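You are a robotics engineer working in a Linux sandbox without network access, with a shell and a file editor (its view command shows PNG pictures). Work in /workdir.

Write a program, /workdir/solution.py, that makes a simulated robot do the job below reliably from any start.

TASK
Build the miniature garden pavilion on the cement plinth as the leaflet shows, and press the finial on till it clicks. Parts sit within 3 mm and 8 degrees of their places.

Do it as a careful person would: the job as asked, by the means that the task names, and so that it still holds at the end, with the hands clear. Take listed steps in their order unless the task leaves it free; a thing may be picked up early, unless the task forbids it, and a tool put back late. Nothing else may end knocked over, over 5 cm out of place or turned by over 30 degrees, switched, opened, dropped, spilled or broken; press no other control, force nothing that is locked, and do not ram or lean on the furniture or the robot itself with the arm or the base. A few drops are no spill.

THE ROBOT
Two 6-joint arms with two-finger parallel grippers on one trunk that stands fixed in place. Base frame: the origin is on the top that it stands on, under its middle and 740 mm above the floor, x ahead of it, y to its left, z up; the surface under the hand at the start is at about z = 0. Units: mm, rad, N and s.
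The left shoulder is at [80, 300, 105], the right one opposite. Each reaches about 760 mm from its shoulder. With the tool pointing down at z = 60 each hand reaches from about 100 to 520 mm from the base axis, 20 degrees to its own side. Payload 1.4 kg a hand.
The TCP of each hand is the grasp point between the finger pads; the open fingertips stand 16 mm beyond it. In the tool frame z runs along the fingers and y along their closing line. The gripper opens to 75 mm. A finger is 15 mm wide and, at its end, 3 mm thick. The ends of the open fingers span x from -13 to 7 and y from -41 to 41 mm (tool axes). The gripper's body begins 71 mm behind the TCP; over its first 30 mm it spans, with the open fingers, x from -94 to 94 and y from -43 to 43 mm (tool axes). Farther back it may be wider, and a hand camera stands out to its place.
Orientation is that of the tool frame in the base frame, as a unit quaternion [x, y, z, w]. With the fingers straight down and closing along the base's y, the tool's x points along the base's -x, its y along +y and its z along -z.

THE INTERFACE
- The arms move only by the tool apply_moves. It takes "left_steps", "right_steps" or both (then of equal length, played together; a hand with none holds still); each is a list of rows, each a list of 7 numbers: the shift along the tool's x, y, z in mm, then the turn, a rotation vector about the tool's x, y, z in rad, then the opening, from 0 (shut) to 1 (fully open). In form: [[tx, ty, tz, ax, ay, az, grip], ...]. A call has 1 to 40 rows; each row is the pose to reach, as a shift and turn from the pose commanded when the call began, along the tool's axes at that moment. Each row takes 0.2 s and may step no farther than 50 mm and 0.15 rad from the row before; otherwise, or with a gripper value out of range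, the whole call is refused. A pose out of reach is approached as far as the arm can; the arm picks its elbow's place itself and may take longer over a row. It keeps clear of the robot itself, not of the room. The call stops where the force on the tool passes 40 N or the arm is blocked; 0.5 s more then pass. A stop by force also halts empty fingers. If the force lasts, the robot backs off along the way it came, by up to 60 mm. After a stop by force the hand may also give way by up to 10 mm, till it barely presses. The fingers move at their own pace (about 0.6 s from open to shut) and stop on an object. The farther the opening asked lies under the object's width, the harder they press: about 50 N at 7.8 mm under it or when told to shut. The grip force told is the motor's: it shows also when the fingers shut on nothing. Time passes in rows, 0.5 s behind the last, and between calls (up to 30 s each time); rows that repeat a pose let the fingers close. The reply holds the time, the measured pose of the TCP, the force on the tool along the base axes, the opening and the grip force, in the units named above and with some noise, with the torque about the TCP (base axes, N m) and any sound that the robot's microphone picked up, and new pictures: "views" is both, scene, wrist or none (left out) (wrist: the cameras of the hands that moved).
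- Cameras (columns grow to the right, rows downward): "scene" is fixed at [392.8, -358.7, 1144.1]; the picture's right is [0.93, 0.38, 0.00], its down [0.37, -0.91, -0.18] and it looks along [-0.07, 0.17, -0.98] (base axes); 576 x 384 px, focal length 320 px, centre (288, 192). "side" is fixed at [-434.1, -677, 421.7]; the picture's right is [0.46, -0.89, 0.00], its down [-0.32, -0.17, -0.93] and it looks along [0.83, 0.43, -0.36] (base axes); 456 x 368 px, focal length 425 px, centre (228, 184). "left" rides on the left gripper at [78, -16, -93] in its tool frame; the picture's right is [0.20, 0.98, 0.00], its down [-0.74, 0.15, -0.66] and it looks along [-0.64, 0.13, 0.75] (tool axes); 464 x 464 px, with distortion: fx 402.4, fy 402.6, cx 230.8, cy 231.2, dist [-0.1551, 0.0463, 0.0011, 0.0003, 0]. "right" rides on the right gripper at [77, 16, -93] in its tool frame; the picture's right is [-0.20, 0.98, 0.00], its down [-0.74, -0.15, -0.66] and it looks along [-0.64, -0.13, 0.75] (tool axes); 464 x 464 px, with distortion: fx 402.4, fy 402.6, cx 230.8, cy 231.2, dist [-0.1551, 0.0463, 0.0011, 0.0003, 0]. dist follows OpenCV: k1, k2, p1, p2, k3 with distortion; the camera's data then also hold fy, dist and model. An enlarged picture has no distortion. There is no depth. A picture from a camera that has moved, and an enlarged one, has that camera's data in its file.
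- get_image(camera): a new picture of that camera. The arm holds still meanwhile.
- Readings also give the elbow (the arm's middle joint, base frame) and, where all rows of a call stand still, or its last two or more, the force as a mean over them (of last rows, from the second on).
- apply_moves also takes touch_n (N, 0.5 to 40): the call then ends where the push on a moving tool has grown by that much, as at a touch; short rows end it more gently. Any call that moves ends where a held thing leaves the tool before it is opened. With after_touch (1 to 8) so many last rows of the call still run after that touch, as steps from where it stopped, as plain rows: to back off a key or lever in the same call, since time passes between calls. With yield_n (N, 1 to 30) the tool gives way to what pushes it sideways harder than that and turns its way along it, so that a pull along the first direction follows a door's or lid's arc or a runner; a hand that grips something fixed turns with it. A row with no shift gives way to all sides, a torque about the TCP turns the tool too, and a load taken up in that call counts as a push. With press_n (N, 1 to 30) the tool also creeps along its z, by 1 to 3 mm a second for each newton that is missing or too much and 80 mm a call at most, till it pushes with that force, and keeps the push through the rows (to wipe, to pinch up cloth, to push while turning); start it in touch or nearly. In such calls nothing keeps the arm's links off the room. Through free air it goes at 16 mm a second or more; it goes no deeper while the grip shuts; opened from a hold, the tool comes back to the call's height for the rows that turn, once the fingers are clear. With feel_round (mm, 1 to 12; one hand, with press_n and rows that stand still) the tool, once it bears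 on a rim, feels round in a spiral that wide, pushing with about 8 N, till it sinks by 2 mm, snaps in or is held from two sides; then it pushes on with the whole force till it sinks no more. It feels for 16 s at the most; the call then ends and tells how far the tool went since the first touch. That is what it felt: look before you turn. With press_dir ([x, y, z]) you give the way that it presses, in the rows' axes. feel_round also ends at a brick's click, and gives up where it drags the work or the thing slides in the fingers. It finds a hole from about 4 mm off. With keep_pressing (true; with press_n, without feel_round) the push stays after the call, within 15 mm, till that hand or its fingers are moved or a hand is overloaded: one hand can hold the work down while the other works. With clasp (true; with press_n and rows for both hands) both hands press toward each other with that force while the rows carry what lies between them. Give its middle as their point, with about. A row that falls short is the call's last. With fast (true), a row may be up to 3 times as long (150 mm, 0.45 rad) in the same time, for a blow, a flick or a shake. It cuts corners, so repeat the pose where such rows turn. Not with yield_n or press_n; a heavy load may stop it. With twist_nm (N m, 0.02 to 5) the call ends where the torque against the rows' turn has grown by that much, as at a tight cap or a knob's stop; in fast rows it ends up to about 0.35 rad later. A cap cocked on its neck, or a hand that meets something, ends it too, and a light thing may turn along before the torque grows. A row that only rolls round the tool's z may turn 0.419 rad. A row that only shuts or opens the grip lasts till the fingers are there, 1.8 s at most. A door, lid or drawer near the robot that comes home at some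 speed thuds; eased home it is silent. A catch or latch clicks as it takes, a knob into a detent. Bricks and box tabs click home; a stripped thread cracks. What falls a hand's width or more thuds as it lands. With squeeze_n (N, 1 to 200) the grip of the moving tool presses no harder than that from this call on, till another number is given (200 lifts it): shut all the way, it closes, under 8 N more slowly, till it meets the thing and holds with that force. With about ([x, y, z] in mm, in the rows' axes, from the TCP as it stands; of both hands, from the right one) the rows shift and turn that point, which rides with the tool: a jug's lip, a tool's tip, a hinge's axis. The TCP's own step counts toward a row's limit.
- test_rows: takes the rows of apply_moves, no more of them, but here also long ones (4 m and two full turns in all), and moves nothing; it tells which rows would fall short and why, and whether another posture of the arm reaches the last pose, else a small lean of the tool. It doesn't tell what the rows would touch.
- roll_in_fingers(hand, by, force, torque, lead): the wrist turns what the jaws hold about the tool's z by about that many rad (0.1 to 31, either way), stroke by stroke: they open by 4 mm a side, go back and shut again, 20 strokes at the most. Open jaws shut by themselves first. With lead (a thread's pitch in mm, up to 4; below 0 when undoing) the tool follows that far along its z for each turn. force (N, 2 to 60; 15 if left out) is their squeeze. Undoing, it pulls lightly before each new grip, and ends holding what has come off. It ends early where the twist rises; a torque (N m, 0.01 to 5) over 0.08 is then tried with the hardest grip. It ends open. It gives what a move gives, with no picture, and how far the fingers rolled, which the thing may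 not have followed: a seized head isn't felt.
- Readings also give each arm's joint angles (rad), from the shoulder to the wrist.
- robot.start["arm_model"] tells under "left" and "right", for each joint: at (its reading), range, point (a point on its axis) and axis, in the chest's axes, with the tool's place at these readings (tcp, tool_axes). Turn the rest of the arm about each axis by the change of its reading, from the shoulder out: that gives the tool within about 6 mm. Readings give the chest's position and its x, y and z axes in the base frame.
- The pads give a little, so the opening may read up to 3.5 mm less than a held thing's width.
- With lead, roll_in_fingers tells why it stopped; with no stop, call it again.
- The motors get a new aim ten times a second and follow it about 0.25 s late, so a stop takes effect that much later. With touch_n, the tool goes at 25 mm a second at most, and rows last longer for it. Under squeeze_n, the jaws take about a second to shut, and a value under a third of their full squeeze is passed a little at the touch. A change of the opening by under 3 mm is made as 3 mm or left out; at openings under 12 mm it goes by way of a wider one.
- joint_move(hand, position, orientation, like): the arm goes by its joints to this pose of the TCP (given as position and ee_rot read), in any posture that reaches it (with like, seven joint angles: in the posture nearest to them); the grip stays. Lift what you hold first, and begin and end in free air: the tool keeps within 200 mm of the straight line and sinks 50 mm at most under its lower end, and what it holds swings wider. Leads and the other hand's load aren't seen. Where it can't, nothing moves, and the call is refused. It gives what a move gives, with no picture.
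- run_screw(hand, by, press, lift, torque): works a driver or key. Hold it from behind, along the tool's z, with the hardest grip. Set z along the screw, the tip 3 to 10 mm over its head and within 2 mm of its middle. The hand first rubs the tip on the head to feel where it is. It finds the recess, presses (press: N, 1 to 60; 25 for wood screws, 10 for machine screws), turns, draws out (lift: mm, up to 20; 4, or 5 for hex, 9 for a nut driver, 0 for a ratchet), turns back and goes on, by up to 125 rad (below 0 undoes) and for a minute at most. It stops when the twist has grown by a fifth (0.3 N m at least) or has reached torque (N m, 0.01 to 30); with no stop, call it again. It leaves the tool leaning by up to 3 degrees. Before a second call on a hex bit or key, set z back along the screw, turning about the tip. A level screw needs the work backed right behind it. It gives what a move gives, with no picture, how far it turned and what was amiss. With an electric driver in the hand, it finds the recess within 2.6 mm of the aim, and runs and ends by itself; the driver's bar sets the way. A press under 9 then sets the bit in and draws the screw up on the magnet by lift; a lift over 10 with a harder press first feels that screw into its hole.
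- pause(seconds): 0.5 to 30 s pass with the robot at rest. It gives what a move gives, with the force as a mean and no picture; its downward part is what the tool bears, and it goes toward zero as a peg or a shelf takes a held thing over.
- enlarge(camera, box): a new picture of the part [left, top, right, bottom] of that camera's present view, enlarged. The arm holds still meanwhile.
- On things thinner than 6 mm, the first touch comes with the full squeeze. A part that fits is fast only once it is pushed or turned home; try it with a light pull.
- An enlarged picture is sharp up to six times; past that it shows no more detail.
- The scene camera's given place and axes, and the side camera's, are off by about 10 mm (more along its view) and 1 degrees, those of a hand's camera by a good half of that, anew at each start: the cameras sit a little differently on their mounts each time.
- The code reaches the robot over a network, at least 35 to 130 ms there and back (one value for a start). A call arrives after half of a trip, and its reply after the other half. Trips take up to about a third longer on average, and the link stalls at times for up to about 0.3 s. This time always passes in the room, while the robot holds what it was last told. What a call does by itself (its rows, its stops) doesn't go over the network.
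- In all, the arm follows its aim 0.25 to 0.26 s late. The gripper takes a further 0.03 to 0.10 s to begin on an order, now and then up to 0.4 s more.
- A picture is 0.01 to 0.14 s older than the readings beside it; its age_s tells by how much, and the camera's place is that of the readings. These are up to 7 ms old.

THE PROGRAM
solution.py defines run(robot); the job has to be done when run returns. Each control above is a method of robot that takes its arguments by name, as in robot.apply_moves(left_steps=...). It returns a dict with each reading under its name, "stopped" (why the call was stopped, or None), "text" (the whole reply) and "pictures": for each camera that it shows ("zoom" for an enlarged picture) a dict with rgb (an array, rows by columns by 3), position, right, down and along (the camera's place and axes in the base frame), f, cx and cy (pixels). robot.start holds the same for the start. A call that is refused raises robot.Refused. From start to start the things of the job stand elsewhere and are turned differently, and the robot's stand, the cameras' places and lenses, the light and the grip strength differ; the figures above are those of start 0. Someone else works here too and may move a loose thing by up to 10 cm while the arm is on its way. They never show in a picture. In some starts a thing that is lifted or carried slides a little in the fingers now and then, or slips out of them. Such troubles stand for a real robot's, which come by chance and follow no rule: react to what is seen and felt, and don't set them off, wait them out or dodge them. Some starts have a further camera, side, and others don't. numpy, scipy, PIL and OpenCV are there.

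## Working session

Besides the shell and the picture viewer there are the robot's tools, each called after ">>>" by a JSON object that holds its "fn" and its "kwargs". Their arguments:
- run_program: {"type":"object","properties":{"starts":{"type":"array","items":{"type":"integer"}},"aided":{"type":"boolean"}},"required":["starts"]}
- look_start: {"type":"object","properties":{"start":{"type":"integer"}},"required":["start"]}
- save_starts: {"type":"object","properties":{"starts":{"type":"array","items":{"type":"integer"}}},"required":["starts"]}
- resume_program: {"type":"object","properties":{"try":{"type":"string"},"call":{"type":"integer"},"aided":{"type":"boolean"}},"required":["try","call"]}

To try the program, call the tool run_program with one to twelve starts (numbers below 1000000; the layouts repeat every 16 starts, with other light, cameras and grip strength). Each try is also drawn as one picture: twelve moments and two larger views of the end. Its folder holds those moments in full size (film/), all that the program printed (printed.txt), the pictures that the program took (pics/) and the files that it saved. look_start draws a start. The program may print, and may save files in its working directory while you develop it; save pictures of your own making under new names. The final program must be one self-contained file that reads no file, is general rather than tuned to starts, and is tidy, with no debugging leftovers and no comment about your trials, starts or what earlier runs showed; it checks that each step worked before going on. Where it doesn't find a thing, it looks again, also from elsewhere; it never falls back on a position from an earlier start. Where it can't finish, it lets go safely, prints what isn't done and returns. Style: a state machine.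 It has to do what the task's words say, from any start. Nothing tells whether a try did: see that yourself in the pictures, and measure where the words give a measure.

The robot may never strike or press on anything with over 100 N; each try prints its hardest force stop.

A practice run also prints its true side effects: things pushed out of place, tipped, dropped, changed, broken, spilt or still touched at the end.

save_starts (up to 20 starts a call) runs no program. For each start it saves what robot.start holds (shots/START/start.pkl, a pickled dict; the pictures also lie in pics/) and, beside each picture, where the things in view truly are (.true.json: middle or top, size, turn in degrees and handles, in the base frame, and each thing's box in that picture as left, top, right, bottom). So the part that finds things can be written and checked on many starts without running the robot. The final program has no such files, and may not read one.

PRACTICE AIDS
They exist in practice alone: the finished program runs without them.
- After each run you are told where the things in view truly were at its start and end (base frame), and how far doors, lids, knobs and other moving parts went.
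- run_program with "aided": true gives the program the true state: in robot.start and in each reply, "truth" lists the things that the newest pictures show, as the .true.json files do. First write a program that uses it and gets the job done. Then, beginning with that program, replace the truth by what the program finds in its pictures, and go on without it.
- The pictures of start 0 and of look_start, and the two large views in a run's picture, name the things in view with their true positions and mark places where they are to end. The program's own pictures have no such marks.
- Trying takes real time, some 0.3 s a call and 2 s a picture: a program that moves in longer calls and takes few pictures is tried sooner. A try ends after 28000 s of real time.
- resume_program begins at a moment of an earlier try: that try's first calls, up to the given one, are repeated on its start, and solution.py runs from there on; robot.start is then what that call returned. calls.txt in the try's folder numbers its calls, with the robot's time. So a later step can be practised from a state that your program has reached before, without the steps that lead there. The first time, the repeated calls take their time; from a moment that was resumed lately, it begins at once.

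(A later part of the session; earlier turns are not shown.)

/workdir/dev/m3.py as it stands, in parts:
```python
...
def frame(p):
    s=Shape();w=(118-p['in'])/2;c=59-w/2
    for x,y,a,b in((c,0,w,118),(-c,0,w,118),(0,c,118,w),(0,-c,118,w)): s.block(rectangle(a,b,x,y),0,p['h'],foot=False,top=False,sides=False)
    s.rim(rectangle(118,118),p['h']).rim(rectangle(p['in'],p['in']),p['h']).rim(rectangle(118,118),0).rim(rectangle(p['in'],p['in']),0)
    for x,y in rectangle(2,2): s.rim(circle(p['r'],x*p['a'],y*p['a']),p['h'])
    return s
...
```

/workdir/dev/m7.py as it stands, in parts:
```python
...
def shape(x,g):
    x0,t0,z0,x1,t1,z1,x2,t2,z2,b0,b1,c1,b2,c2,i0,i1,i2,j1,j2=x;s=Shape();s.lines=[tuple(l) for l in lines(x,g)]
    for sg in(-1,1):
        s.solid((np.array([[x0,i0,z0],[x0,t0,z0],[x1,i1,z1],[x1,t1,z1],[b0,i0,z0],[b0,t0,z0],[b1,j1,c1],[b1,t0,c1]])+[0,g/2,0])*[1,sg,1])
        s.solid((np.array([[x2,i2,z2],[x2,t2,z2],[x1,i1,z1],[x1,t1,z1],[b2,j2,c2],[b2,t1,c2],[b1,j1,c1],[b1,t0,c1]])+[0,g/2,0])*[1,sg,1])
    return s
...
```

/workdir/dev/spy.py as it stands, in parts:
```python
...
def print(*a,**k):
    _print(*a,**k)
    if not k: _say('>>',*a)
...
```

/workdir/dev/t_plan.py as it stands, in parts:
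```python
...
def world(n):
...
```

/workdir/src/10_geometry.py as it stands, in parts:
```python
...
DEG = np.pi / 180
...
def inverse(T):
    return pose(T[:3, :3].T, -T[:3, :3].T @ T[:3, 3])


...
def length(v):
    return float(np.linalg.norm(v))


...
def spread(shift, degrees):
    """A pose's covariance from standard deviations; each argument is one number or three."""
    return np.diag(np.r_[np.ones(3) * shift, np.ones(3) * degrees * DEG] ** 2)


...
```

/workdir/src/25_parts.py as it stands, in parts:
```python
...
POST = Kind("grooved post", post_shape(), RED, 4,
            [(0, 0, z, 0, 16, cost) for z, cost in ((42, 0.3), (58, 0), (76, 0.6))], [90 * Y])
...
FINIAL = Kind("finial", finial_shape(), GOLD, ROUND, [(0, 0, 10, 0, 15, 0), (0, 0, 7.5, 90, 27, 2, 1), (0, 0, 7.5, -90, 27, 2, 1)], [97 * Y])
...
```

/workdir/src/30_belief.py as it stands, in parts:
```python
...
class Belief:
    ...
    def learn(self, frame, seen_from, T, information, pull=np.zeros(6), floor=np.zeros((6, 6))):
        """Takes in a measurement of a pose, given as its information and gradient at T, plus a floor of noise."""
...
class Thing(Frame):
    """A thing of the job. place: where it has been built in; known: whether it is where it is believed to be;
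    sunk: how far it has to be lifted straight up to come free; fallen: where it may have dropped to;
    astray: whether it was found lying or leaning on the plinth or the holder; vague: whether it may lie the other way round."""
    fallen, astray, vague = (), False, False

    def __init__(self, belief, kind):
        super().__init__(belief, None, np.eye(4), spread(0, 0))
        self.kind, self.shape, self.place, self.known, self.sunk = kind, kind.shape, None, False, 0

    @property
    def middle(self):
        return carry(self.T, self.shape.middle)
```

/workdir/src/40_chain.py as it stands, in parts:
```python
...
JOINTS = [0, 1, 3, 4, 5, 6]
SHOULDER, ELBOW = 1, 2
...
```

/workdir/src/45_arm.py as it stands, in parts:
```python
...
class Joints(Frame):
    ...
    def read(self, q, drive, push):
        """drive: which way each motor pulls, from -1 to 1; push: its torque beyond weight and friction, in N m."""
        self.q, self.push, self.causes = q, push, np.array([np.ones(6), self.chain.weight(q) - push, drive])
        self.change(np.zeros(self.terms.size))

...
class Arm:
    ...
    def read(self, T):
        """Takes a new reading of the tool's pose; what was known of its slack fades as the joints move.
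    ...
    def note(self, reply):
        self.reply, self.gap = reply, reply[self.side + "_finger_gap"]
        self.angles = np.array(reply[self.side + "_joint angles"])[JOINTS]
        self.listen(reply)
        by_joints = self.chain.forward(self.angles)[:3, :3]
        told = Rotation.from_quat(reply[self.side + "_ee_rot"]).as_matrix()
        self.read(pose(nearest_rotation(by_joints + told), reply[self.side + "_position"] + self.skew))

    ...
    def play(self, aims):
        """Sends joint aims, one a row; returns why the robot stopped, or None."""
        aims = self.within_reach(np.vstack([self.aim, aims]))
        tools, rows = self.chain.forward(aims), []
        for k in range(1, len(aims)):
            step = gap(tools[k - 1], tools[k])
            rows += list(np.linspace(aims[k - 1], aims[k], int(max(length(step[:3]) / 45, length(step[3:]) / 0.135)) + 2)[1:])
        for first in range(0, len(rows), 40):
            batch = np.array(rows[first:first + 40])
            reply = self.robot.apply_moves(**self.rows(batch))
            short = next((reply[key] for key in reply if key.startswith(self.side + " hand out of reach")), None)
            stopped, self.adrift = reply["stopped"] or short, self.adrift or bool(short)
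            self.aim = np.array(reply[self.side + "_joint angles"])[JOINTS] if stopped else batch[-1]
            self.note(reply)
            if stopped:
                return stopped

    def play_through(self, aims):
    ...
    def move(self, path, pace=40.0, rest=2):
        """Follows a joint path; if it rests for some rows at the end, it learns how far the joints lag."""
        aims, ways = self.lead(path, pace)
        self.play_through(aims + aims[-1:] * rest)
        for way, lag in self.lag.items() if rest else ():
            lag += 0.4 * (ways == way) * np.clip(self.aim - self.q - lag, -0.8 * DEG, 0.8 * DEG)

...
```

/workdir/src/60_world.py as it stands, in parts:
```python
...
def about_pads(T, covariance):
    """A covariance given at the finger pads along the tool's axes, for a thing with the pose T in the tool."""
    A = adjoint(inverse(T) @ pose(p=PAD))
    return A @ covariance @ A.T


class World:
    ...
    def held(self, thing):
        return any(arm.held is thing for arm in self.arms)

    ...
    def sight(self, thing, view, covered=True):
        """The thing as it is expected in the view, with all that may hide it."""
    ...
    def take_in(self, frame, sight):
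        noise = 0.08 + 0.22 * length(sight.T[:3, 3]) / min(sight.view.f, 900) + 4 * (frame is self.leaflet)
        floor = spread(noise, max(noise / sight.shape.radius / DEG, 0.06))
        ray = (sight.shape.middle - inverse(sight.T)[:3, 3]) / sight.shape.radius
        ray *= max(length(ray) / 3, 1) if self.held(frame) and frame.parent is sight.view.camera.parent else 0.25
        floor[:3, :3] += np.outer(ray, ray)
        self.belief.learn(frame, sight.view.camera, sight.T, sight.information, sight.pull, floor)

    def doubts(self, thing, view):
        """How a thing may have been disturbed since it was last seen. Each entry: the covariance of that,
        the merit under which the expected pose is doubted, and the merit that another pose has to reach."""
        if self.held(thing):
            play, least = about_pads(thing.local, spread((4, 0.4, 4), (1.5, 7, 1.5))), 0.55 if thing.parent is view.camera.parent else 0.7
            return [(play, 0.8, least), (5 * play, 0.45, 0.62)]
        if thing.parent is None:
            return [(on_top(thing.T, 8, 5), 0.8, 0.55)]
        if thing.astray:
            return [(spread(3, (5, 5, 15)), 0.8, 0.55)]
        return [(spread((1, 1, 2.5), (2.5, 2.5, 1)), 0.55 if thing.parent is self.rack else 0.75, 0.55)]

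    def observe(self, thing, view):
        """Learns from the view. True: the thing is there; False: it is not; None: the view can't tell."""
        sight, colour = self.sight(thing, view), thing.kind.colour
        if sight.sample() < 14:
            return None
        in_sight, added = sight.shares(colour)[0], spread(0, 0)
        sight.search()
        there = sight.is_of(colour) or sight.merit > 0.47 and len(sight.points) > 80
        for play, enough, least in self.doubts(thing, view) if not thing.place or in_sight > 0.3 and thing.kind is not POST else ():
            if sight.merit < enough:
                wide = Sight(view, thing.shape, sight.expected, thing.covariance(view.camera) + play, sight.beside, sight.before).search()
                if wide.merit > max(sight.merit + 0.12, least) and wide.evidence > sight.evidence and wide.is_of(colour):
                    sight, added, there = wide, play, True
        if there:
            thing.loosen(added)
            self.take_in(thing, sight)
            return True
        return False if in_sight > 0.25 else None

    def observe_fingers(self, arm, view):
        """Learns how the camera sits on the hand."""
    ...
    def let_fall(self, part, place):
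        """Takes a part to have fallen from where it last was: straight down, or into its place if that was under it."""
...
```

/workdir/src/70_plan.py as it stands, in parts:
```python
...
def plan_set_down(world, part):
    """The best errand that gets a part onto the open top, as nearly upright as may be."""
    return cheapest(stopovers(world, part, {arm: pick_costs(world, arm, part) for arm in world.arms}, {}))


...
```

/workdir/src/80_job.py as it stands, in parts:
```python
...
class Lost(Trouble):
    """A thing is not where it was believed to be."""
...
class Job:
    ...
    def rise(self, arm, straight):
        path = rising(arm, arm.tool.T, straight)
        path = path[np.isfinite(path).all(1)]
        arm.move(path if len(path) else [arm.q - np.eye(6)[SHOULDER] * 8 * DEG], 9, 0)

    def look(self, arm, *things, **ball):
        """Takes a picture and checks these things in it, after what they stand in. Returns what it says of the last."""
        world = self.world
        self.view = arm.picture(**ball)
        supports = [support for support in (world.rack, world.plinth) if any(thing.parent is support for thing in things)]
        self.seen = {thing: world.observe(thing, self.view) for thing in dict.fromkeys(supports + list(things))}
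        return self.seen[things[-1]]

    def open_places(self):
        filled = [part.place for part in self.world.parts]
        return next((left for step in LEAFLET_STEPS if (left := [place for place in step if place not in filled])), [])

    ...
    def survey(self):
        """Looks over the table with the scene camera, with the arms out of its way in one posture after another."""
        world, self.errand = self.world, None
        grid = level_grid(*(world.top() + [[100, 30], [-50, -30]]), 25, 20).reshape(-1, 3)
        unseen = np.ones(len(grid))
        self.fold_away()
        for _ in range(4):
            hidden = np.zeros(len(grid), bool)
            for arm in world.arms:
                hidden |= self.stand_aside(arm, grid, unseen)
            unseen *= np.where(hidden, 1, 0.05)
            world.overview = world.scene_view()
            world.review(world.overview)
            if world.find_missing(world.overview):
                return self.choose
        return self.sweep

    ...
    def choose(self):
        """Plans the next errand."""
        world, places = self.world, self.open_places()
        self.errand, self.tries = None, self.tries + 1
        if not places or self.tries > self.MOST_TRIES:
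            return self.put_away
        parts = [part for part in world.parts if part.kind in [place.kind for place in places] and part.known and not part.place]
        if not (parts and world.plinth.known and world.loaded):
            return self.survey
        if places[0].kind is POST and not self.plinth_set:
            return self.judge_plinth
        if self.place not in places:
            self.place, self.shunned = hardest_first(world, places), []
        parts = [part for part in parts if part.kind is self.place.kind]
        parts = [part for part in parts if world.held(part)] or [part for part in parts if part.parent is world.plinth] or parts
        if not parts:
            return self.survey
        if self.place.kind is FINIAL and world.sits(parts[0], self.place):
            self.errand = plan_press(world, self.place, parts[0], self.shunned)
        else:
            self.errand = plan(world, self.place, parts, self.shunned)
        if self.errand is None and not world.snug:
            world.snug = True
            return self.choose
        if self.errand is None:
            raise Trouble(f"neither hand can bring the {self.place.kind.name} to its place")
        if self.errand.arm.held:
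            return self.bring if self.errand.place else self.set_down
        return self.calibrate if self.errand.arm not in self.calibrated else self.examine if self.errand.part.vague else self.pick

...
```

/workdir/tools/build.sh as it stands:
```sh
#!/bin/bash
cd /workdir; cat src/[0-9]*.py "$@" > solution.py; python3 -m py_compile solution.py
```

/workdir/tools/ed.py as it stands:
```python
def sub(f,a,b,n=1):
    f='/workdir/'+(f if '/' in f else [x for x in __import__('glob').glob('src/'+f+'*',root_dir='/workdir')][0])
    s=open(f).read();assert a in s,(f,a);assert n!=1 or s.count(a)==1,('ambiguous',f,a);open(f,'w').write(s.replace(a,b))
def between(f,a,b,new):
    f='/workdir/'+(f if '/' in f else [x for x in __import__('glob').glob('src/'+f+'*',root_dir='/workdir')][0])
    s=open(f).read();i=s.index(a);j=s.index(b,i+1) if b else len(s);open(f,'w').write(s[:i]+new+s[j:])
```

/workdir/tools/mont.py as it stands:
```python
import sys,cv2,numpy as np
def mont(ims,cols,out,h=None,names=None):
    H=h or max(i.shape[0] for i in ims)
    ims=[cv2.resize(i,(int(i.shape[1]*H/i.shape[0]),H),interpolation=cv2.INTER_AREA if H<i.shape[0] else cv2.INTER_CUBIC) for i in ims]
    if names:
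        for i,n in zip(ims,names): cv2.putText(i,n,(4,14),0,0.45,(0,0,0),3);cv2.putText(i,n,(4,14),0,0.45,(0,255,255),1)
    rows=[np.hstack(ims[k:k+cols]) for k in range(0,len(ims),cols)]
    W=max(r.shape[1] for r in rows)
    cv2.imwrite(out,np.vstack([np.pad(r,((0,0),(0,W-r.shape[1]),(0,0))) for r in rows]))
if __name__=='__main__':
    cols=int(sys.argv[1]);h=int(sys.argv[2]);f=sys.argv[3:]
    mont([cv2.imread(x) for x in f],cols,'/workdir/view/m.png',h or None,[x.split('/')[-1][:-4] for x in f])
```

```bash
cd /workdir && python3 tools/mont.py 3 420 runs/045_start123/v{232,233,246,247,248,249}.jpg; grep -E " v(231|232|233|246|247|248|249) " runs/045_start123/dev.txt | cut -c1-100
```

```text
 299     v231 grooved post m0.86 n294 s0 (-0.1 -0.0 -0.1 0.0 0.0 0.0)
 302     v232 plinth m0.69 n357 s1 (0.1 -0.0 -0.3 0.0 -0.0 -0.0)
 302     v232 grooved post m0.87 n208 s0 (0.1 0.1 0.1 -0.0 -0.1 -0.1)
 303     v233 plinth m0.74 n33 s2 (6.5 3.6 0.4 0.1 -0.1 0.1)
 303     v233 grooved post m0.69 n293 s0 (0.0 0.0 -0.0 0.0 -0.0 -0.0)
 324     v246 plinth m0.70 n352 s1 (-0.1 -0.0 -0.1 0.0 -0.0 0.0)
 324     v246 grooved post m0.82 n210 s2 (0.7 0.1 -0.3 -0.0 -0.2 -0.1)
 325     v247 plinth m0.70 n56 s1 (-0.1 -0.6 -0.0 -0.1 -0.1 -0.0)
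 325     v247 grooved post m0.70 n291 s2 (0.6 0.1 0.0 0.0 -0.0 0.1)
 327     v248 plinth m0.68 n361 s0 (-0.1 -0.0 -0.0 0.0 -0.0 0.0)
 327     v248 grooved post m0.86 n199 s3 (-0.6 0.2 0.4 -0.0 -0.1 -0.1)
 327     v249 plinth m0.71 n62 s1 (0.1 -0.0 0.2 0.0 -0.1 -0.0)
 327     v249 grooved post m0.90 n289 s1 (3.6 0.3 0.1 0.0 -2.1 0.9)
```

View /workdir/view/m.png

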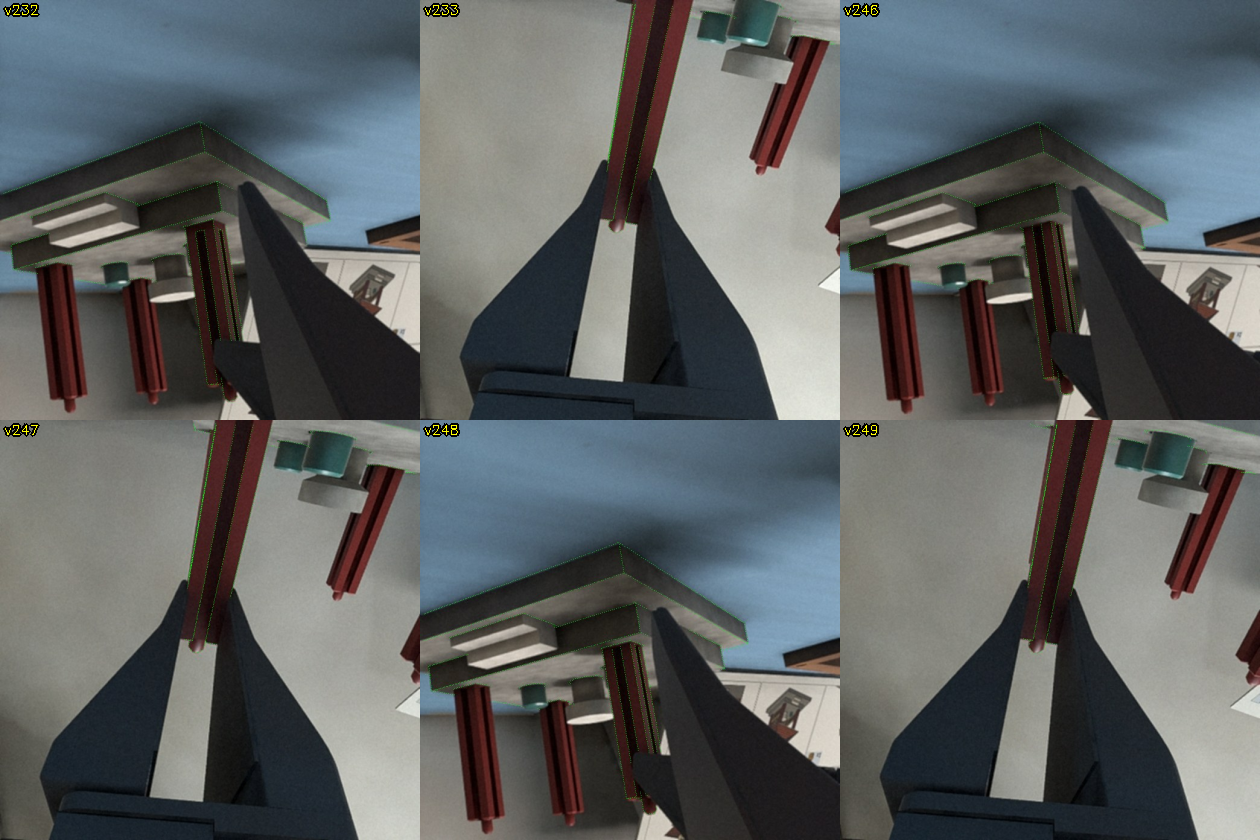

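```bash
cd /workdir && PYTHONPATH=tools python3 - <<'EOF'
from ed import *
sub('45',"""            self.aim = np.array(reply[self.side + "_joint angles"])[JOINTS] if stopped else batch[-1]
            self.note(reply)
            if stopped:
                return stopped
""","""            lag = 0 if reply["stopped"] else np.abs(self.aim - self.q) if short else np.inf
            angles = np.array(reply[self.side + "_joint angles"])[JOINTS]
            self.aim = np.clip(batch[-1], angles - lag, angles + lag)
            self.note(reply)
            if stopped:
                return stopped
""")
sub('45','''"""Sends joint aims, one a row; returns why the robot stopped, or None."""''','''"""Sends joint aims, one a row; returns why the robot stopped or fell short, or None.
        A stop sets the robot's aim to where the arm is; after falling short it pushes on as before."""''')
sub('80',"""        path = path[np.isfinite(path).all(1)]
        arm.move(path if len(path) else [arm.q - np.eye(6)[SHOULDER] * 8 * DEG], 9, 0)""",
"""        path = path[((path > arm.chain.limits[:, 0] + DEG) & (path < arm.chain.limits[:, 1] - DEG)).all(1)]
        arm.move(path if len(path) else [arm.q - self.DIP * 8 * DEG], 9, 0)""")
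sub('30',"""vague: whether it may lie the other way round.\"\"\"
    fallen, astray, vague = (), False, False""","""vague: whether it may lie the other way round;
    witness: the camera that last showed it; missed: how many pictures have failed to show it since.\"\"\"
    fallen, astray, vague, witness, missed = (), False, False, None, 0""")
between('60',"""        ray = (sight.shape.middle - inverse""","""        self.belief.learn(frame""","""        ray = (sight.shape.middle - inverse(sight.T)[:3, 3]) / sight.shape.radius
        if self.held(frame) and frame.parent is sight.view.camera.parent:
            floor += about_pads(frame.local, spread(0, Y * length(ray) ** 2 / 5))
            floor[:3, :3] += np.outer(ray, ray) * max(length(ray) / 3, 1) ** 2
        else:
            floor[:3, :3] += np.outer(ray, ray) / 16
""")
between('60',"""            play, least = about_pads""","""        if thing.parent is None:
            return [(on_top""","""            play = about_pads(thing.local, spread((4, 0.4, 4), (1.5, 7, 1.5)))
            own, watched = thing.parent is view.camera.parent, thing.witness is not view.camera
            return [(play, 0.8, 0.55 if own else 0.7)] * (not (own and watched)) + [(5 * play, 0.45, 0.62)]
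""")
sub('60',"""        for play, enough, least in self.doubts(thing, view) if not thing.place or in_sight > 0.3 and thing.kind is not POST else ():
""","""        if thing.place:
            open_to_doubt = in_sight > 0.3 and thing.kind is not POST
        else:
            open_to_doubt = in_sight > 0.3 or len(sight.points) > 100 or thing not in (self.plinth, self.rack)
        for play, enough, least in self.doubts(thing, view) * bool(open_to_doubt):
""")
sub('60',"""            self.take_in(thing, sight)
            return True
        return False if in_sight > 0.25 else None""","""            self.take_in(thing, sight)
            thing.witness, thing.missed = view.camera, 0
            return True
        thing.missed += in_sight > 0.25
        return False if in_sight > 0.25 else None""")
sub('80',"""        self.seen = {thing: world.observe(thing, self.view) for thing in dict.fromkeys(supports + list(things))}
""","""        self.seen = {thing: world.observe(thing, self.view) for thing in dict.fromkeys(supports + list(things))}
        for thing in things:
            if thing.place and thing.kind is not POST and thing.missed >= 4:
                world.let_fall(thing, None)
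                raise Lost(f"the {thing.kind.name} has left its place")
""")
sub('80',"""        parts = [part for part in world.parts if part.kind in [place.kind for place in places] and part.known and not part.place]
""","""        for arm in world.arms:
            if arm.held and arm.held.kind not in [place.kind for place in places]:
                self.errand = plan_set_down(world, arm.held)
                return self.set_down if self.errand else self.put_away
        parts = [part for part in world.parts if part.kind in [place.kind for place in places] and part.known and not part.place]
""")
sub('80',"""        if not places or self.tries > self.MOST_TRIES:""","""        if not places or world.clicked and places[0].kind is not FINIAL or self.tries > self.MOST_TRIES:""")
EOF
sed -n '/def check(self)/,/def recover/p' src/80_job.py
```

```text
    def check(self):
        """Sees whether the part that was just let go sits in its place."""
        world, arm, part, place = self.world, self.errand.arm, self.errand.part, self.errand.place
        seen, tour = bool(self.watch()), self.tour(arm, part.middle, 220, 320, 3)
        seen |= bool(self.look(arm, *self.seat_things()))
        while not (seen and world.sits(part, place)) and next(tour, None) is not None:
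            seen |= bool(self.look(arm, *self.seat_things()))
        if not (seen or world.clicked):
            print(f"The {part.kind.name} is not to be seen in its place.")
            world.let_fall(part, place)
            return self.trace
        if world.clicked or world.sits(part, place) and part.kind is not FINIAL:
            if part.kind is POST:
                part.reset(world.plinth, place.T, spread((0.35, 0.35, 0.2), (0.2, 0.2, 1.5)))
            part.reset(world.plinth, nearest_equal(part.kind, part.local, place.T), part.covariance(world.plinth))
            part.place, part.astray, world.snug, self.tries = place, False, False, 0
            print(f"The {part.kind.name} is in its place.")
        else:
            self.shunned.append((arm, self.errand.grasp))
        return self.choose

    # -- when things go wrong, and the end -------------------------------------------

    def recover(self):
```

```bash
cd /workdir && tools/build.sh dev/spy.py && cat > tools/judge.py <<'EOF'
"""judge.py RUN: states, messages and counts of the tries of a run"""
import sys,glob,re
for d in sorted(glob.glob(f'/workdir/runs/{sys.argv[1]}*')):
    try: L=open(d+'/dev.txt').read()
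    except FileNotFoundError: continue
    print(d.split('/')[-1],'withdraws',len(re.findall('->withdraw',L)),'set_downs',L.count('[set_down]'),'pulls',L.count('[pull]'),'presses',L.count('[press]'),re.findall(r'END.*',L), [x[:90] for x in re.findall(r'!! (.*)',L) if 'snap' not in x or 'short' in x][:4])
EOF
```

```text
(no output)
```

>>> {"fn": "run_program", "kwargs": {"starts": [133,131,139,136,137,138,130,140]}}

```text
start 133: the program ran to its end; ended at 1258 s after 1126 calls; force stops 0; side effects: none; picture: runs/047_start133/film.png
truly, at the start (base frame, mm): cement plinth middle [216.0, -103.0, 15.0], turned 172.0 degrees; step block middle [195.0, -351.0, 10.0], turned 146.0 degrees; miniature table middle [260.0, -264.0, 19.0], turned -37.0 degrees; drum stool middle [551.0, -329.0, 13.0], turned -70.0 degrees; drum stool middle [438.0, -425.0, 13.0], turned -128.0 degrees; grooved post middle [154.0, 224.0, 56.0], turned -64.0 degrees; grooved post middle [180.0, 170.0, 56.0], turned -64.0 degrees; grooved post middle [206.0, 116.0, 56.0], turned -64.0 degrees; grooved post middle [232.0, 62.0, 56.0], turned -64.0 degrees; low railing middle [214.0, 214.0, 22.0], turned -64.0 degrees; low railing middle [262.0, 115.0, 22.0], turned -64.0 degrees; lattice screen middle [276.0, 183.0, 41.0], turned -64.0 degrees; beam frame middle [435.0, 146.0, 6.0], turned -112.0 degrees; large roof middle [439.0, -175.0, 32.0], turned -69.0 degrees; small roof middle [269.0, -477.0, 25.0], turned -56.0 degrees; finial middle [302.0, -353.0, 7.0], turned 49.0 degrees
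truly, at the end (base frame, mm): cement plinth middle [216.0, -103.0, 15.0], turned 172.0 degrees; step block middle [226.0, -32.0, 17.0], turned 172.0 degrees; miniature table middle [213.0, -123.0, 37.0], turned 9.0 degrees; drum stool middle [244.0, -108.0, 31.0], turned -84.0 degrees; grooved post middle [271.0, -76.0, 68.0], turned -98.0 degrees; grooved post middle [172.0, -62.0, 68.0], turned -98.0 degrees; grooved post middle [256.0, -175.0, 68.0], turned 172.0 degrees; grooved post middle [158.0, -161.0, 68.0], turned -98.0 degrees; low railing middle [263.0, -126.0, 46.0], turned -98.0 degrees; low railing middle [164.0, -112.0, 46.0], turned -98.0 degrees; lattice screen middle [207.0, -167.0, 65.0], turned 172.0 degrees; beam frame middle [215.0, -118.0, 116.0], turned 172.0 degrees; large roof middle [215.0, -118.0, 146.0], turned -8.0 degrees; small roof middle [216.0, -118.0, 196.0], turned 82.0 degrees; finial middle [216.0, -118.0, 225.0], turned -122.0 degrees
The step block is in its place.
The drum stool is in its place.
The drum stool is in its place.
The miniature table is in its place.
The grooved post is in its place.
The grooved post is in its place.
The grooved post is in its place.
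The grooved post is in its place.
The lattice screen is in its place.
The low railing is in its place.
The low railing is in its place.
The beam frame is in its place.
The large roof is in its place.
The small roof is in its place.
The finial is in its place.
The pavilion is built, and the finial has clicked on.

start 131: the program ran to its end; ended at 2094 s after 1613 calls; force stops 0; side effects: none; picture: runs/047_start131/film.png
truly, at the start (base frame, mm): cement plinth middle [302.0, 85.0, 15.0], turned -88.0 degrees; step block middle [464.0, 14.0, 10.0], turned 109.0 degrees; miniature table middle [353.0, -84.0, 19.0], turned -114.0 degrees; drum stool middle [119.0, -145.0, 13.0], turned 121.0 degrees; grooved post middle [194.0, 448.0, 56.0], turned -92.0 degrees; grooved post middle [191.0, 388.0, 56.0], turned -92.0 degrees; grooved post middle [189.0, 328.0, 56.0], turned -92.0 degrees; grooved post middle [187.0, 268.0, 56.0], turned -92.0 degrees; low railing middle [242.0, 412.0, 22.0], turned -92.0 degrees; low railing middle [238.0, 302.0, 22.0], turned -92.0 degrees; lattice screen middle [282.0, 355.0, 41.0], turned -92.0 degrees; beam frame middle [391.0, 264.0, 6.0], turned -90.0 degrees; large roof middle [499.0, -172.0, 32.0], turned 31.0 degrees; small roof middle [393.0, -402.0, 25.0], turned 146.0 degrees; leaflet middle [597.0, 305.0, 133.0], turned -89.0 degrees; parts holder middle [235.0, 357.0, 9.0], turned -92.0 degrees
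truly, at the end (base frame, mm): cement plinth middle [302.0, 85.0, 15.0], turned -88.0 degrees; step block middle [231.0, 83.0, 17.0], turned -88.0 degrees; miniature table middle [322.0, 85.0, 37.0], turned -86.0 degrees; drum stool middle [302.0, 114.0, 31.0], turned 112.0 degrees; grooved post middle [369.0, 36.0, 68.0], turned -178.0 degrees; grooved post middle [269.0, 34.0, 68.0], turned -178.0 degrees; grooved post middle [266.0, 134.0, 68.0], turned -88.0 degrees; low railing middle [319.0, 35.0, 46.0], turned -178.0 degrees; low railing middle [316.0, 135.0, 46.0], turned -178.0 degrees; lattice screen middle [368.0, 87.0, 65.0], turned 92.0 degrees; beam frame middle [318.0, 86.0, 116.0], turned -88.0 degrees; large roof middle [317.0, 86.0, 146.0], turned 92.0 degrees; small roof middle [318.0, 87.0, 196.0], turned 92.0 degrees; finial middle [318.0, 87.0, 225.0], turned -96.0 degrees
The step block is in its place.
The drum stool is in its place.
The drum stool is in its place.
The miniature table is in its place.
The grooved post is in its place.
The grooved post is in its place.
The grooved post is in its place.
The grooved post is in its place.
withdraw: the lattice screen does not go into its place
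withdraw: the lattice screen does not go into its place
The lattice screen is in its place.
The low railing is in its place.
The low railing is in its place.
The beam frame is in its place.
The large roof is in its place.
pick: the small roof is not where it was
pick: the small roof is not where it was
pick: the small roof is not where it was
The small roof is in its place.
The finial is in its place.
The pavilion is built, and the finial has clicked on.

start 139: the program ran to its end; ended at 1313 s after 905 calls; force stops 0; side effects: none; picture: runs/047_start139/film.png
truly, at the start (base frame, mm): cement plinth middle [488.0, -225.0, 15.0], turned -4.0 degrees; step block middle [328.0, -163.0, 10.0], turned 146.0 degrees; miniature table middle [193.0, -271.0, 19.0], turned 98.0 degrees; drum stool middle [399.0, -441.0, 13.0], turned 169.0 degrees; drum stool middle [334.0, -596.0, 13.0], turned -3.0 degrees; grooved post middle [165.0, 117.0, 56.0], turned -57.0 degrees; grooved post middle [197.0, 66.0, 56.0], turned -57.0 degrees; grooved post middle [230.0, 16.0, 56.0], turned -57.0 degrees; grooved post middle [262.0, -35.0, 56.0], turned -57.0 degrees; low railing middle [226.0, 114.0, 22.0], turned -57.0 degrees; low railing middle [285.0, 22.0, 22.0], turned -57.0 degrees; lattice screen middle [291.0, 91.0, 41.0], turned -57.0 degrees; beam frame middle [452.0, 60.0, 6.0], turned 84.0 degrees; large roof middle [535.0, -521.0, 32.0], turned 112.0 degrees; small roof middle [186.0, -424.0, 25.0], turned 74.0 degrees; finial middle [258.0, -627.0, 7.0], turned 56.0 degrees
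truly, at the end (base frame, mm): cement plinth middle [528.0, -260.0, 15.0], turned -24.0 degrees; step block middle [499.0, -326.0, 17.0], turned -24.0 degrees; miniature table middle [536.0, -243.0, 37.0], turned 113.0 degrees; drum stool middle [556.0, -271.0, 31.0], turned -158.0 degrees; drum stool middle [503.0, -248.0, 31.0], turned 55.0 degrees; grooved post middle [469.0, -272.0, 68.0], turned 156.0 degrees; grooved post middle [510.0, -180.0, 68.0], turned 156.0 degrees; grooved post middle [560.0, -312.0, 68.0], turned -114.0 degrees; grooved post middle [601.0, -221.0, 68.0], turned -114.0 degrees; low railing middle [489.0, -226.0, 46.0], turned -114.0 degrees; low railing middle [581.0, -266.0, 46.0], turned -114.0 degrees; lattice screen middle [556.0, -200.0, 65.0], turned 156.0 degrees; beam frame middle [536.0, -246.0, 116.0], turned 66.0 degrees; large roof middle [536.0, -246.0, 146.0], turned 156.0 degrees; small roof middle [537.0, -246.0, 196.0], turned 156.0 degrees; finial middle [537.0, -246.0, 225.0], turned -172.0 degrees
The step block is in its place.
The drum stool is in its place.
The drum stool is in its place.
The miniature table is in its place.
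The grooved post is in its place.
The grooved post is in its place.
The grooved post is in its place.
The grooved post is in its place.
The lattice screen is in its place.
The low railing is in its place.
The low railing is in its place.
The beam frame is in its place.
The large roof is in its place.
The small roof is in its place.
The finial is in its place.
The pavilion is built, and the finial has clicked on.

start 136: the program ran to its end; ended at 1280 s after 823 calls; force stops 0; side effects: none; picture: runs/047_start136/film.png
truly, at the start (base frame, mm): cement plinth middle [402.0, -193.0, 15.0], turned -175.0 degrees; step block middle [222.0, -165.0, 10.0], turned 115.0 degrees; miniature table middle [194.0, -375.0, 19.0], turned 17.0 degrees; drum stool middle [105.0, -503.0, 13.0], turned -144.0 degrees; drum stool middle [218.0, -551.0, 13.0], turned 16.0 degrees; grooved post middle [230.0, 162.0, 56.0], turned -95.0 degrees; grooved post middle [225.0, 102.0, 56.0], turned -95.0 degrees; grooved post middle [220.0, 43.0, 56.0], turned -95.0 degrees; grooved post middle [216.0, -17.0, 56.0], turned -95.0 degrees; low railing middle [277.0, 123.0, 22.0], turned -95.0 degrees; low railing middle [268.0, 14.0, 22.0], turned -95.0 degrees; lattice screen middle [314.0, 65.0, 41.0], turned -95.0 degrees; beam frame middle [450.0, 113.0, 6.0], turned 153.0 degrees; large roof middle [604.0, -370.0, 32.0], turned 73.0 degrees; small roof middle [342.0, -549.0, 25.0], turned -36.0 degrees; finial middle [449.0, -332.0, 7.0], turned 75.0 degrees
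truly, at the end (base frame, mm): cement plinth middle [402.0, -193.0, 15.0], turned -175.0 degrees; step block middle [396.0, -121.0, 17.0], turned -175.0 degrees; miniature table middle [403.0, -212.0, 37.0], turned 89.0 degrees; drum stool middle [373.0, -196.0, 31.0], turned -31.0 degrees; drum stool middle [431.0, -192.0, 31.0], turned 101.0 degrees; grooved post middle [358.0, -262.0, 68.0], turned -175.0 degrees; grooved post middle [350.0, -162.0, 68.0], turned -175.0 degrees; grooved post middle [458.0, -254.0, 68.0], turned -175.0 degrees; grooved post middle [449.0, -154.0, 68.0], turned -175.0 degrees; low railing middle [353.0, -212.0, 46.0], turned -85.0 degrees; low railing middle [453.0, -203.0, 46.0], turned -85.0 degrees; lattice screen middle [407.0, -257.0, 65.0], turned -175.0 degrees; beam frame middle [404.0, -208.0, 116.0], turned 95.0 degrees; large roof middle [404.0, -208.0, 146.0], turned 95.0 degrees; small roof middle [405.0, -207.0, 196.0], turned 5.0 degrees; finial middle [405.0, -207.0, 225.0], turned -173.0 degrees
The step block is in its place.
The drum stool is in its place.
The drum stool is in its place.
The miniature table is in its place.
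The grooved post is in its place.
The grooved post is in its place.
The grooved post is in its place.
The grooved post is in its place.
The lattice screen is in its place.
The low railing is in its place.
The low railing is in its place.
The beam frame is in its place.
The large roof is in its place.
The small roof is in its place.
The finial is in its place.
The pavilion is built, and the finial has clicked on.

start 137: the program ran to its end; ended at 1271 s after 824 calls; force stops 0; side effects: none; picture: runs/047_start137/film.png
truly, at the start (base frame, mm): cement plinth middle [416.0, -223.0, 15.0], turned 85.0 degrees; step block middle [231.0, -293.0, 10.0], turned 1.0 degrees; miniature table middle [244.0, -209.0, 19.0], turned 102.0 degrees; drum stool middle [499.0, -475.0, 13.0], turned 4.0 degrees; drum stool middle [507.0, -550.0, 13.0], turned -53.0 degrees; grooved post middle [109.0, 77.0, 56.0], turned -58.0 degrees; grooved post middle [141.0, 26.0, 56.0], turned -58.0 degrees; grooved post middle [172.0, -25.0, 56.0], turned -58.0 degrees; grooved post middle [204.0, -76.0, 56.0], turned -58.0 degrees; low railing middle [170.0, 73.0, 22.0], turned -58.0 degrees; low railing middle [228.0, -20.0, 22.0], turned -58.0 degrees; lattice screen middle [234.0, 49.0, 41.0], turned -58.0 degrees; beam frame middle [424.0, -24.0, 6.0], turned -73.0 degrees; large roof middle [341.0, -474.0, 32.0], turned -16.0 degrees; small roof middle [177.0, -534.0, 25.0], turned 76.0 degrees; finial middle [613.0, -528.0, 7.0], turned -117.0 degrees
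truly, at the end (base frame, mm): cement plinth middle [416.0, -223.0, 15.0], turned 85.0 degrees; step block middle [487.0, -230.0, 17.0], turned 85.0 degrees; miniature table middle [397.0, -221.0, 37.0], turned 87.0 degrees; drum stool middle [418.0, -195.0, 31.0], turned 52.0 degrees; drum stool middle [412.0, -252.0, 31.0], turned -11.0 degrees; grooved post middle [347.0, -267.0, 68.0], turned 175.0 degrees; grooved post middle [356.0, -167.0, 68.0], turned 175.0 degrees; grooved post middle [447.0, -276.0, 68.0], turned -95.0 degrees; grooved post middle [456.0, -176.0, 68.0], turned -95.0 degrees; low railing middle [396.0, -272.0, 46.0], turned 174.0 degrees; low railing middle [406.0, -172.0, 46.0], turned 175.0 degrees; lattice screen middle [351.0, -217.0, 65.0], turned -95.0 degrees; large roof middle [402.0, -221.0, 146.0], turned -5.0 degrees; small roof middle [402.0, -221.0, 196.0], turned 85.0 degrees; finial middle [402.0, -221.0, 225.0], turned -177.0 degrees
The step block is in its place.
The drum stool is in its place.
The drum stool is in its place.
The miniature table is in its place.
The grooved post is in its place.
The grooved post is in its place.
The grooved post is in its place.
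The grooved post is in its place.
The lattice screen is in its place.
The low railing is in its place.
The low railing is in its place.
The beam frame is in its place.
The large roof is in its place.
The small roof is in its place.
The finial is in its place.
The pavilion is built, and the finial has clicked on.

start 138: the program ran to its end; ended at 1312 s after 1185 calls; force stops 0; side effects: none; picture: runs/047_start138/film.png
truly, at the start (base frame, mm): cement plinth middle [495.0, 204.0, 15.0], turned 179.0 degrees; step block middle [286.0, 204.0, 10.0], turned -126.0 degrees; miniature table middle [368.0, 269.0, 19.0], turned 80.0 degrees; drum stool middle [210.0, 125.0, 13.0], turned -75.0 degrees; drum stool middle [198.0, -138.0, 13.0], turned -96.0 degrees; grooved post middle [165.0, 543.0, 56.0], turned -97.0 degrees; grooved post middle [158.0, 483.0, 56.0], turned -97.0 degrees; grooved post middle [151.0, 424.0, 56.0], turned -97.0 degrees; grooved post middle [144.0, 364.0, 56.0], turned -97.0 degrees; low railing middle [211.0, 502.0, 22.0], turned -97.0 degrees; low railing middle [198.0, 393.0, 22.0], turned -97.0 degrees; lattice screen middle [246.0, 443.0, 41.0], turned -97.0 degrees; beam frame middle [369.0, 429.0, 6.0], turned -17.0 degrees; large roof middle [466.0, -31.0, 32.0], turned 32.0 degrees; small roof middle [122.0, 142.0, 25.0], turned -148.0 degrees; finial middle [310.0, 75.0, 7.0], turned -40.0 degrees
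truly, at the end (base frame, mm): cement plinth middle [475.0, 209.0, 15.0], turned -175.0 degrees; step block middle [469.0, 281.0, 17.0], turned -175.0 degrees; miniature table middle [477.0, 190.0, 37.0], turned 77.0 degrees; drum stool middle [504.0, 211.0, 31.0], turned -42.0 degrees; grooved post middle [532.0, 149.0, 68.0], turned -175.0 degrees; grooved post middle [522.0, 248.0, 68.0], turned -175.0 degrees; grooved post middle [432.0, 140.0, 68.0], turned -175.0 degrees; grooved post middle [423.0, 239.0, 68.0], turned 5.0 degrees; low railing middle [427.0, 189.0, 46.0], turned 95.0 degrees; low railing middle [527.0, 198.0, 46.0], turned 95.0 degrees; lattice screen middle [482.0, 145.0, 65.0], turned -175.0 degrees; beam frame middle [478.0, 194.0, 116.0], turned 5.0 degrees; large roof middle [478.0, 194.0, 146.0], turned 96.0 degrees; small roof middle [478.0, 194.0, 196.0], turned -175.0 degrees; finial middle [478.0, 194.0, 225.0], turned 163.0 degrees
The step block is in its place.
The drum stool is in its place.
The drum stool is in its place.
The miniature table is in its place.
The grooved post is in its place.
The grooved post is in its place.
The grooved post is in its place.
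The grooved post is in its place.
The lattice screen is in its place.
The low railing is in its place.
The low railing is in its place.
The beam frame is in its place.
The large roof is in its place.
The small roof is in its place.
The finial is in its place.
The pavilion is built, and the finial has clicked on.

start 130: the program ran to its end; ended at 1330 s after 894 calls; force stops 0; side effects: none; picture: runs/047_start130/film.png
truly, at the start (base frame, mm): cement plinth middle [370.0, -185.0, 15.0], turned -95.0 degrees; step block middle [106.0, -116.0, 10.0], turned -173.0 degrees; miniature table middle [214.0, -366.0, 19.0], turned -117.0 degrees; drum stool middle [218.0, -241.0, 13.0], turned 117.0 degrees; drum stool middle [476.0, -627.0, 13.0], turned -148.0 degrees; grooved post middle [259.0, 132.0, 56.0], turned -92.0 degrees; grooved post middle [257.0, 72.0, 56.0], turned -92.0 degrees; grooved post middle [256.0, 12.0, 56.0], turned -92.0 degrees; grooved post middle [254.0, -48.0, 56.0], turned -92.0 degrees; low railing middle [308.0, 96.0, 22.0], turned -92.0 degrees; low railing middle [305.0, -14.0, 22.0], turned -92.0 degrees; lattice screen middle [348.0, 40.0, 41.0], turned -92.0 degrees; beam frame middle [456.0, 96.0, 6.0], turned 168.0 degrees; large roof middle [592.0, -422.0, 32.0], turned 15.0 degrees; small roof middle [321.0, -388.0, 25.0], turned -162.0 degrees; finial middle [90.0, -554.0, 7.0], turned 118.0 degrees
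truly, at the end (base frame, mm): cement plinth middle [370.0, -185.0, 15.0], turned -95.0 degrees; step block middle [298.0, -179.0, 17.0], turned -95.0 degrees; miniature table middle [389.0, -186.0, 37.0], turned -37.0 degrees; drum stool middle [373.0, -157.0, 31.0], turned 138.0 degrees; drum stool middle [368.0, -214.0, 31.0], turned -73.0 degrees; grooved post middle [339.0, -132.0, 68.0], turned -95.0 degrees; grooved post middle [331.0, -231.0, 68.0], turned 175.0 degrees; grooved post middle [430.0, -240.0, 68.0], turned 175.0 degrees; grooved post middle [439.0, -140.0, 68.0], turned 175.0 degrees; low railing middle [380.0, -236.0, 46.0], turned 175.0 degrees; low railing middle [389.0, -136.0, 46.0], turned 175.0 degrees; lattice screen middle [434.0, -190.0, 65.0], turned -95.0 degrees; beam frame middle [385.0, -185.0, 116.0], turned 175.0 degrees; large roof middle [386.0, -186.0, 146.0], turned -5.0 degrees; small roof middle [386.0, -186.0, 196.0], turned 175.0 degrees; finial middle [386.0, -186.0, 225.0], turned 140.0 degrees
The step block is in its place.
The drum stool is in its place.
The miniature table is in its place.
The drum stool is in its place.
The grooved post is in its place.
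The grooved post is in its place.
The grooved post is in its place.
The grooved post is in its place.
The lattice screen is in its place.
The low railing is in its place.
The low railing is in its place.
The beam frame is in its place.
The large roof is in its place.
The small roof is in its place.
The finial is in its place.
The pavilion is built, and the finial has clicked on.

start 140: the program ran to its end; ended at 1263 s after 884 calls; force stops 0; side effects: none; picture: runs/047_start140/film.png
truly, at the start (base frame, mm): cement plinth middle [406.0, -209.0, 15.0], turned -4.0 degrees; step block middle [255.0, -486.0, 10.0], turned 60.0 degrees; miniature table middle [272.0, -254.0, 19.0], turned -131.0 degrees; drum stool middle [168.0, -619.0, 13.0], turned -43.0 degrees; drum stool middle [177.0, -427.0, 13.0], turned -173.0 degrees; grooved post middle [150.0, 130.0, 56.0], turned -80.0 degrees; grooved post middle [160.0, 71.0, 56.0], turned -80.0 degrees; grooved post middle [171.0, 12.0, 56.0], turned -80.0 degrees; grooved post middle [181.0, -47.0, 56.0], turned -80.0 degrees; low railing middle [205.0, 105.0, 22.0], turned -80.0 degrees; low railing middle [224.0, -4.0, 22.0], turned -80.0 degrees; lattice screen middle [256.0, 58.0, 41.0], turned -80.0 degrees; beam frame middle [434.0, 105.0, 6.0], turned -68.0 degrees; large roof middle [417.0, -410.0, 32.0], turned -88.0 degrees; small roof middle [621.0, -477.0, 25.0], turned -15.0 degrees; finial middle [173.0, -530.0, 7.0], turned -74.0 degrees
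truly, at the end (base frame, mm): cement plinth middle [406.0, -209.0, 15.0], turned -4.0 degrees; step block middle [401.0, -281.0, 17.0], turned -4.0 degrees; miniature table middle [408.0, -191.0, 37.0], turned -6.0 degrees; grooved post middle [354.0, -240.0, 68.0], turned 176.0 degrees; grooved post middle [362.0, -140.0, 68.0], turned 176.0 degrees; grooved post middle [461.0, -148.0, 68.0], turned 176.0 degrees; grooved post middle [454.0, -247.0, 68.0], turned 176.0 degrees; low railing middle [357.0, -189.0, 46.0], turned -94.0 degrees; low railing middle [457.0, -197.0, 46.0], turned -94.0 degrees; lattice screen middle [412.0, -144.0, 65.0], turned 175.0 degrees; beam frame middle [408.0, -193.0, 116.0], turned -94.0 degrees; large roof middle [409.0, -193.0, 146.0], turned -94.0 degrees; small roof middle [409.0, -193.0, 196.0], turned -4.0 degrees; finial middle [409.0, -193.0, 225.0], turned -159.0 degrees
The step block is in its place.
The drum stool is in its place.
The drum stool is in its place.
The miniature table is in its place.
The grooved post is in its place.
The grooved post is in its place.
grasp: the right arm was stopped: stopped in row 8 (right hand): the held thing left the tool; the commanded pose is now the measured one
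The grooved post is in its place.
The grooved post is in its place.
The lattice screen is in its place.
The low railing is in its place.
The low railing is in its place.
The beam frame is in its place.
The large roof is in its place.
The small roof is in its place.
The finial is in its place.
The pavilion is built, and the finial has clicked on.
```

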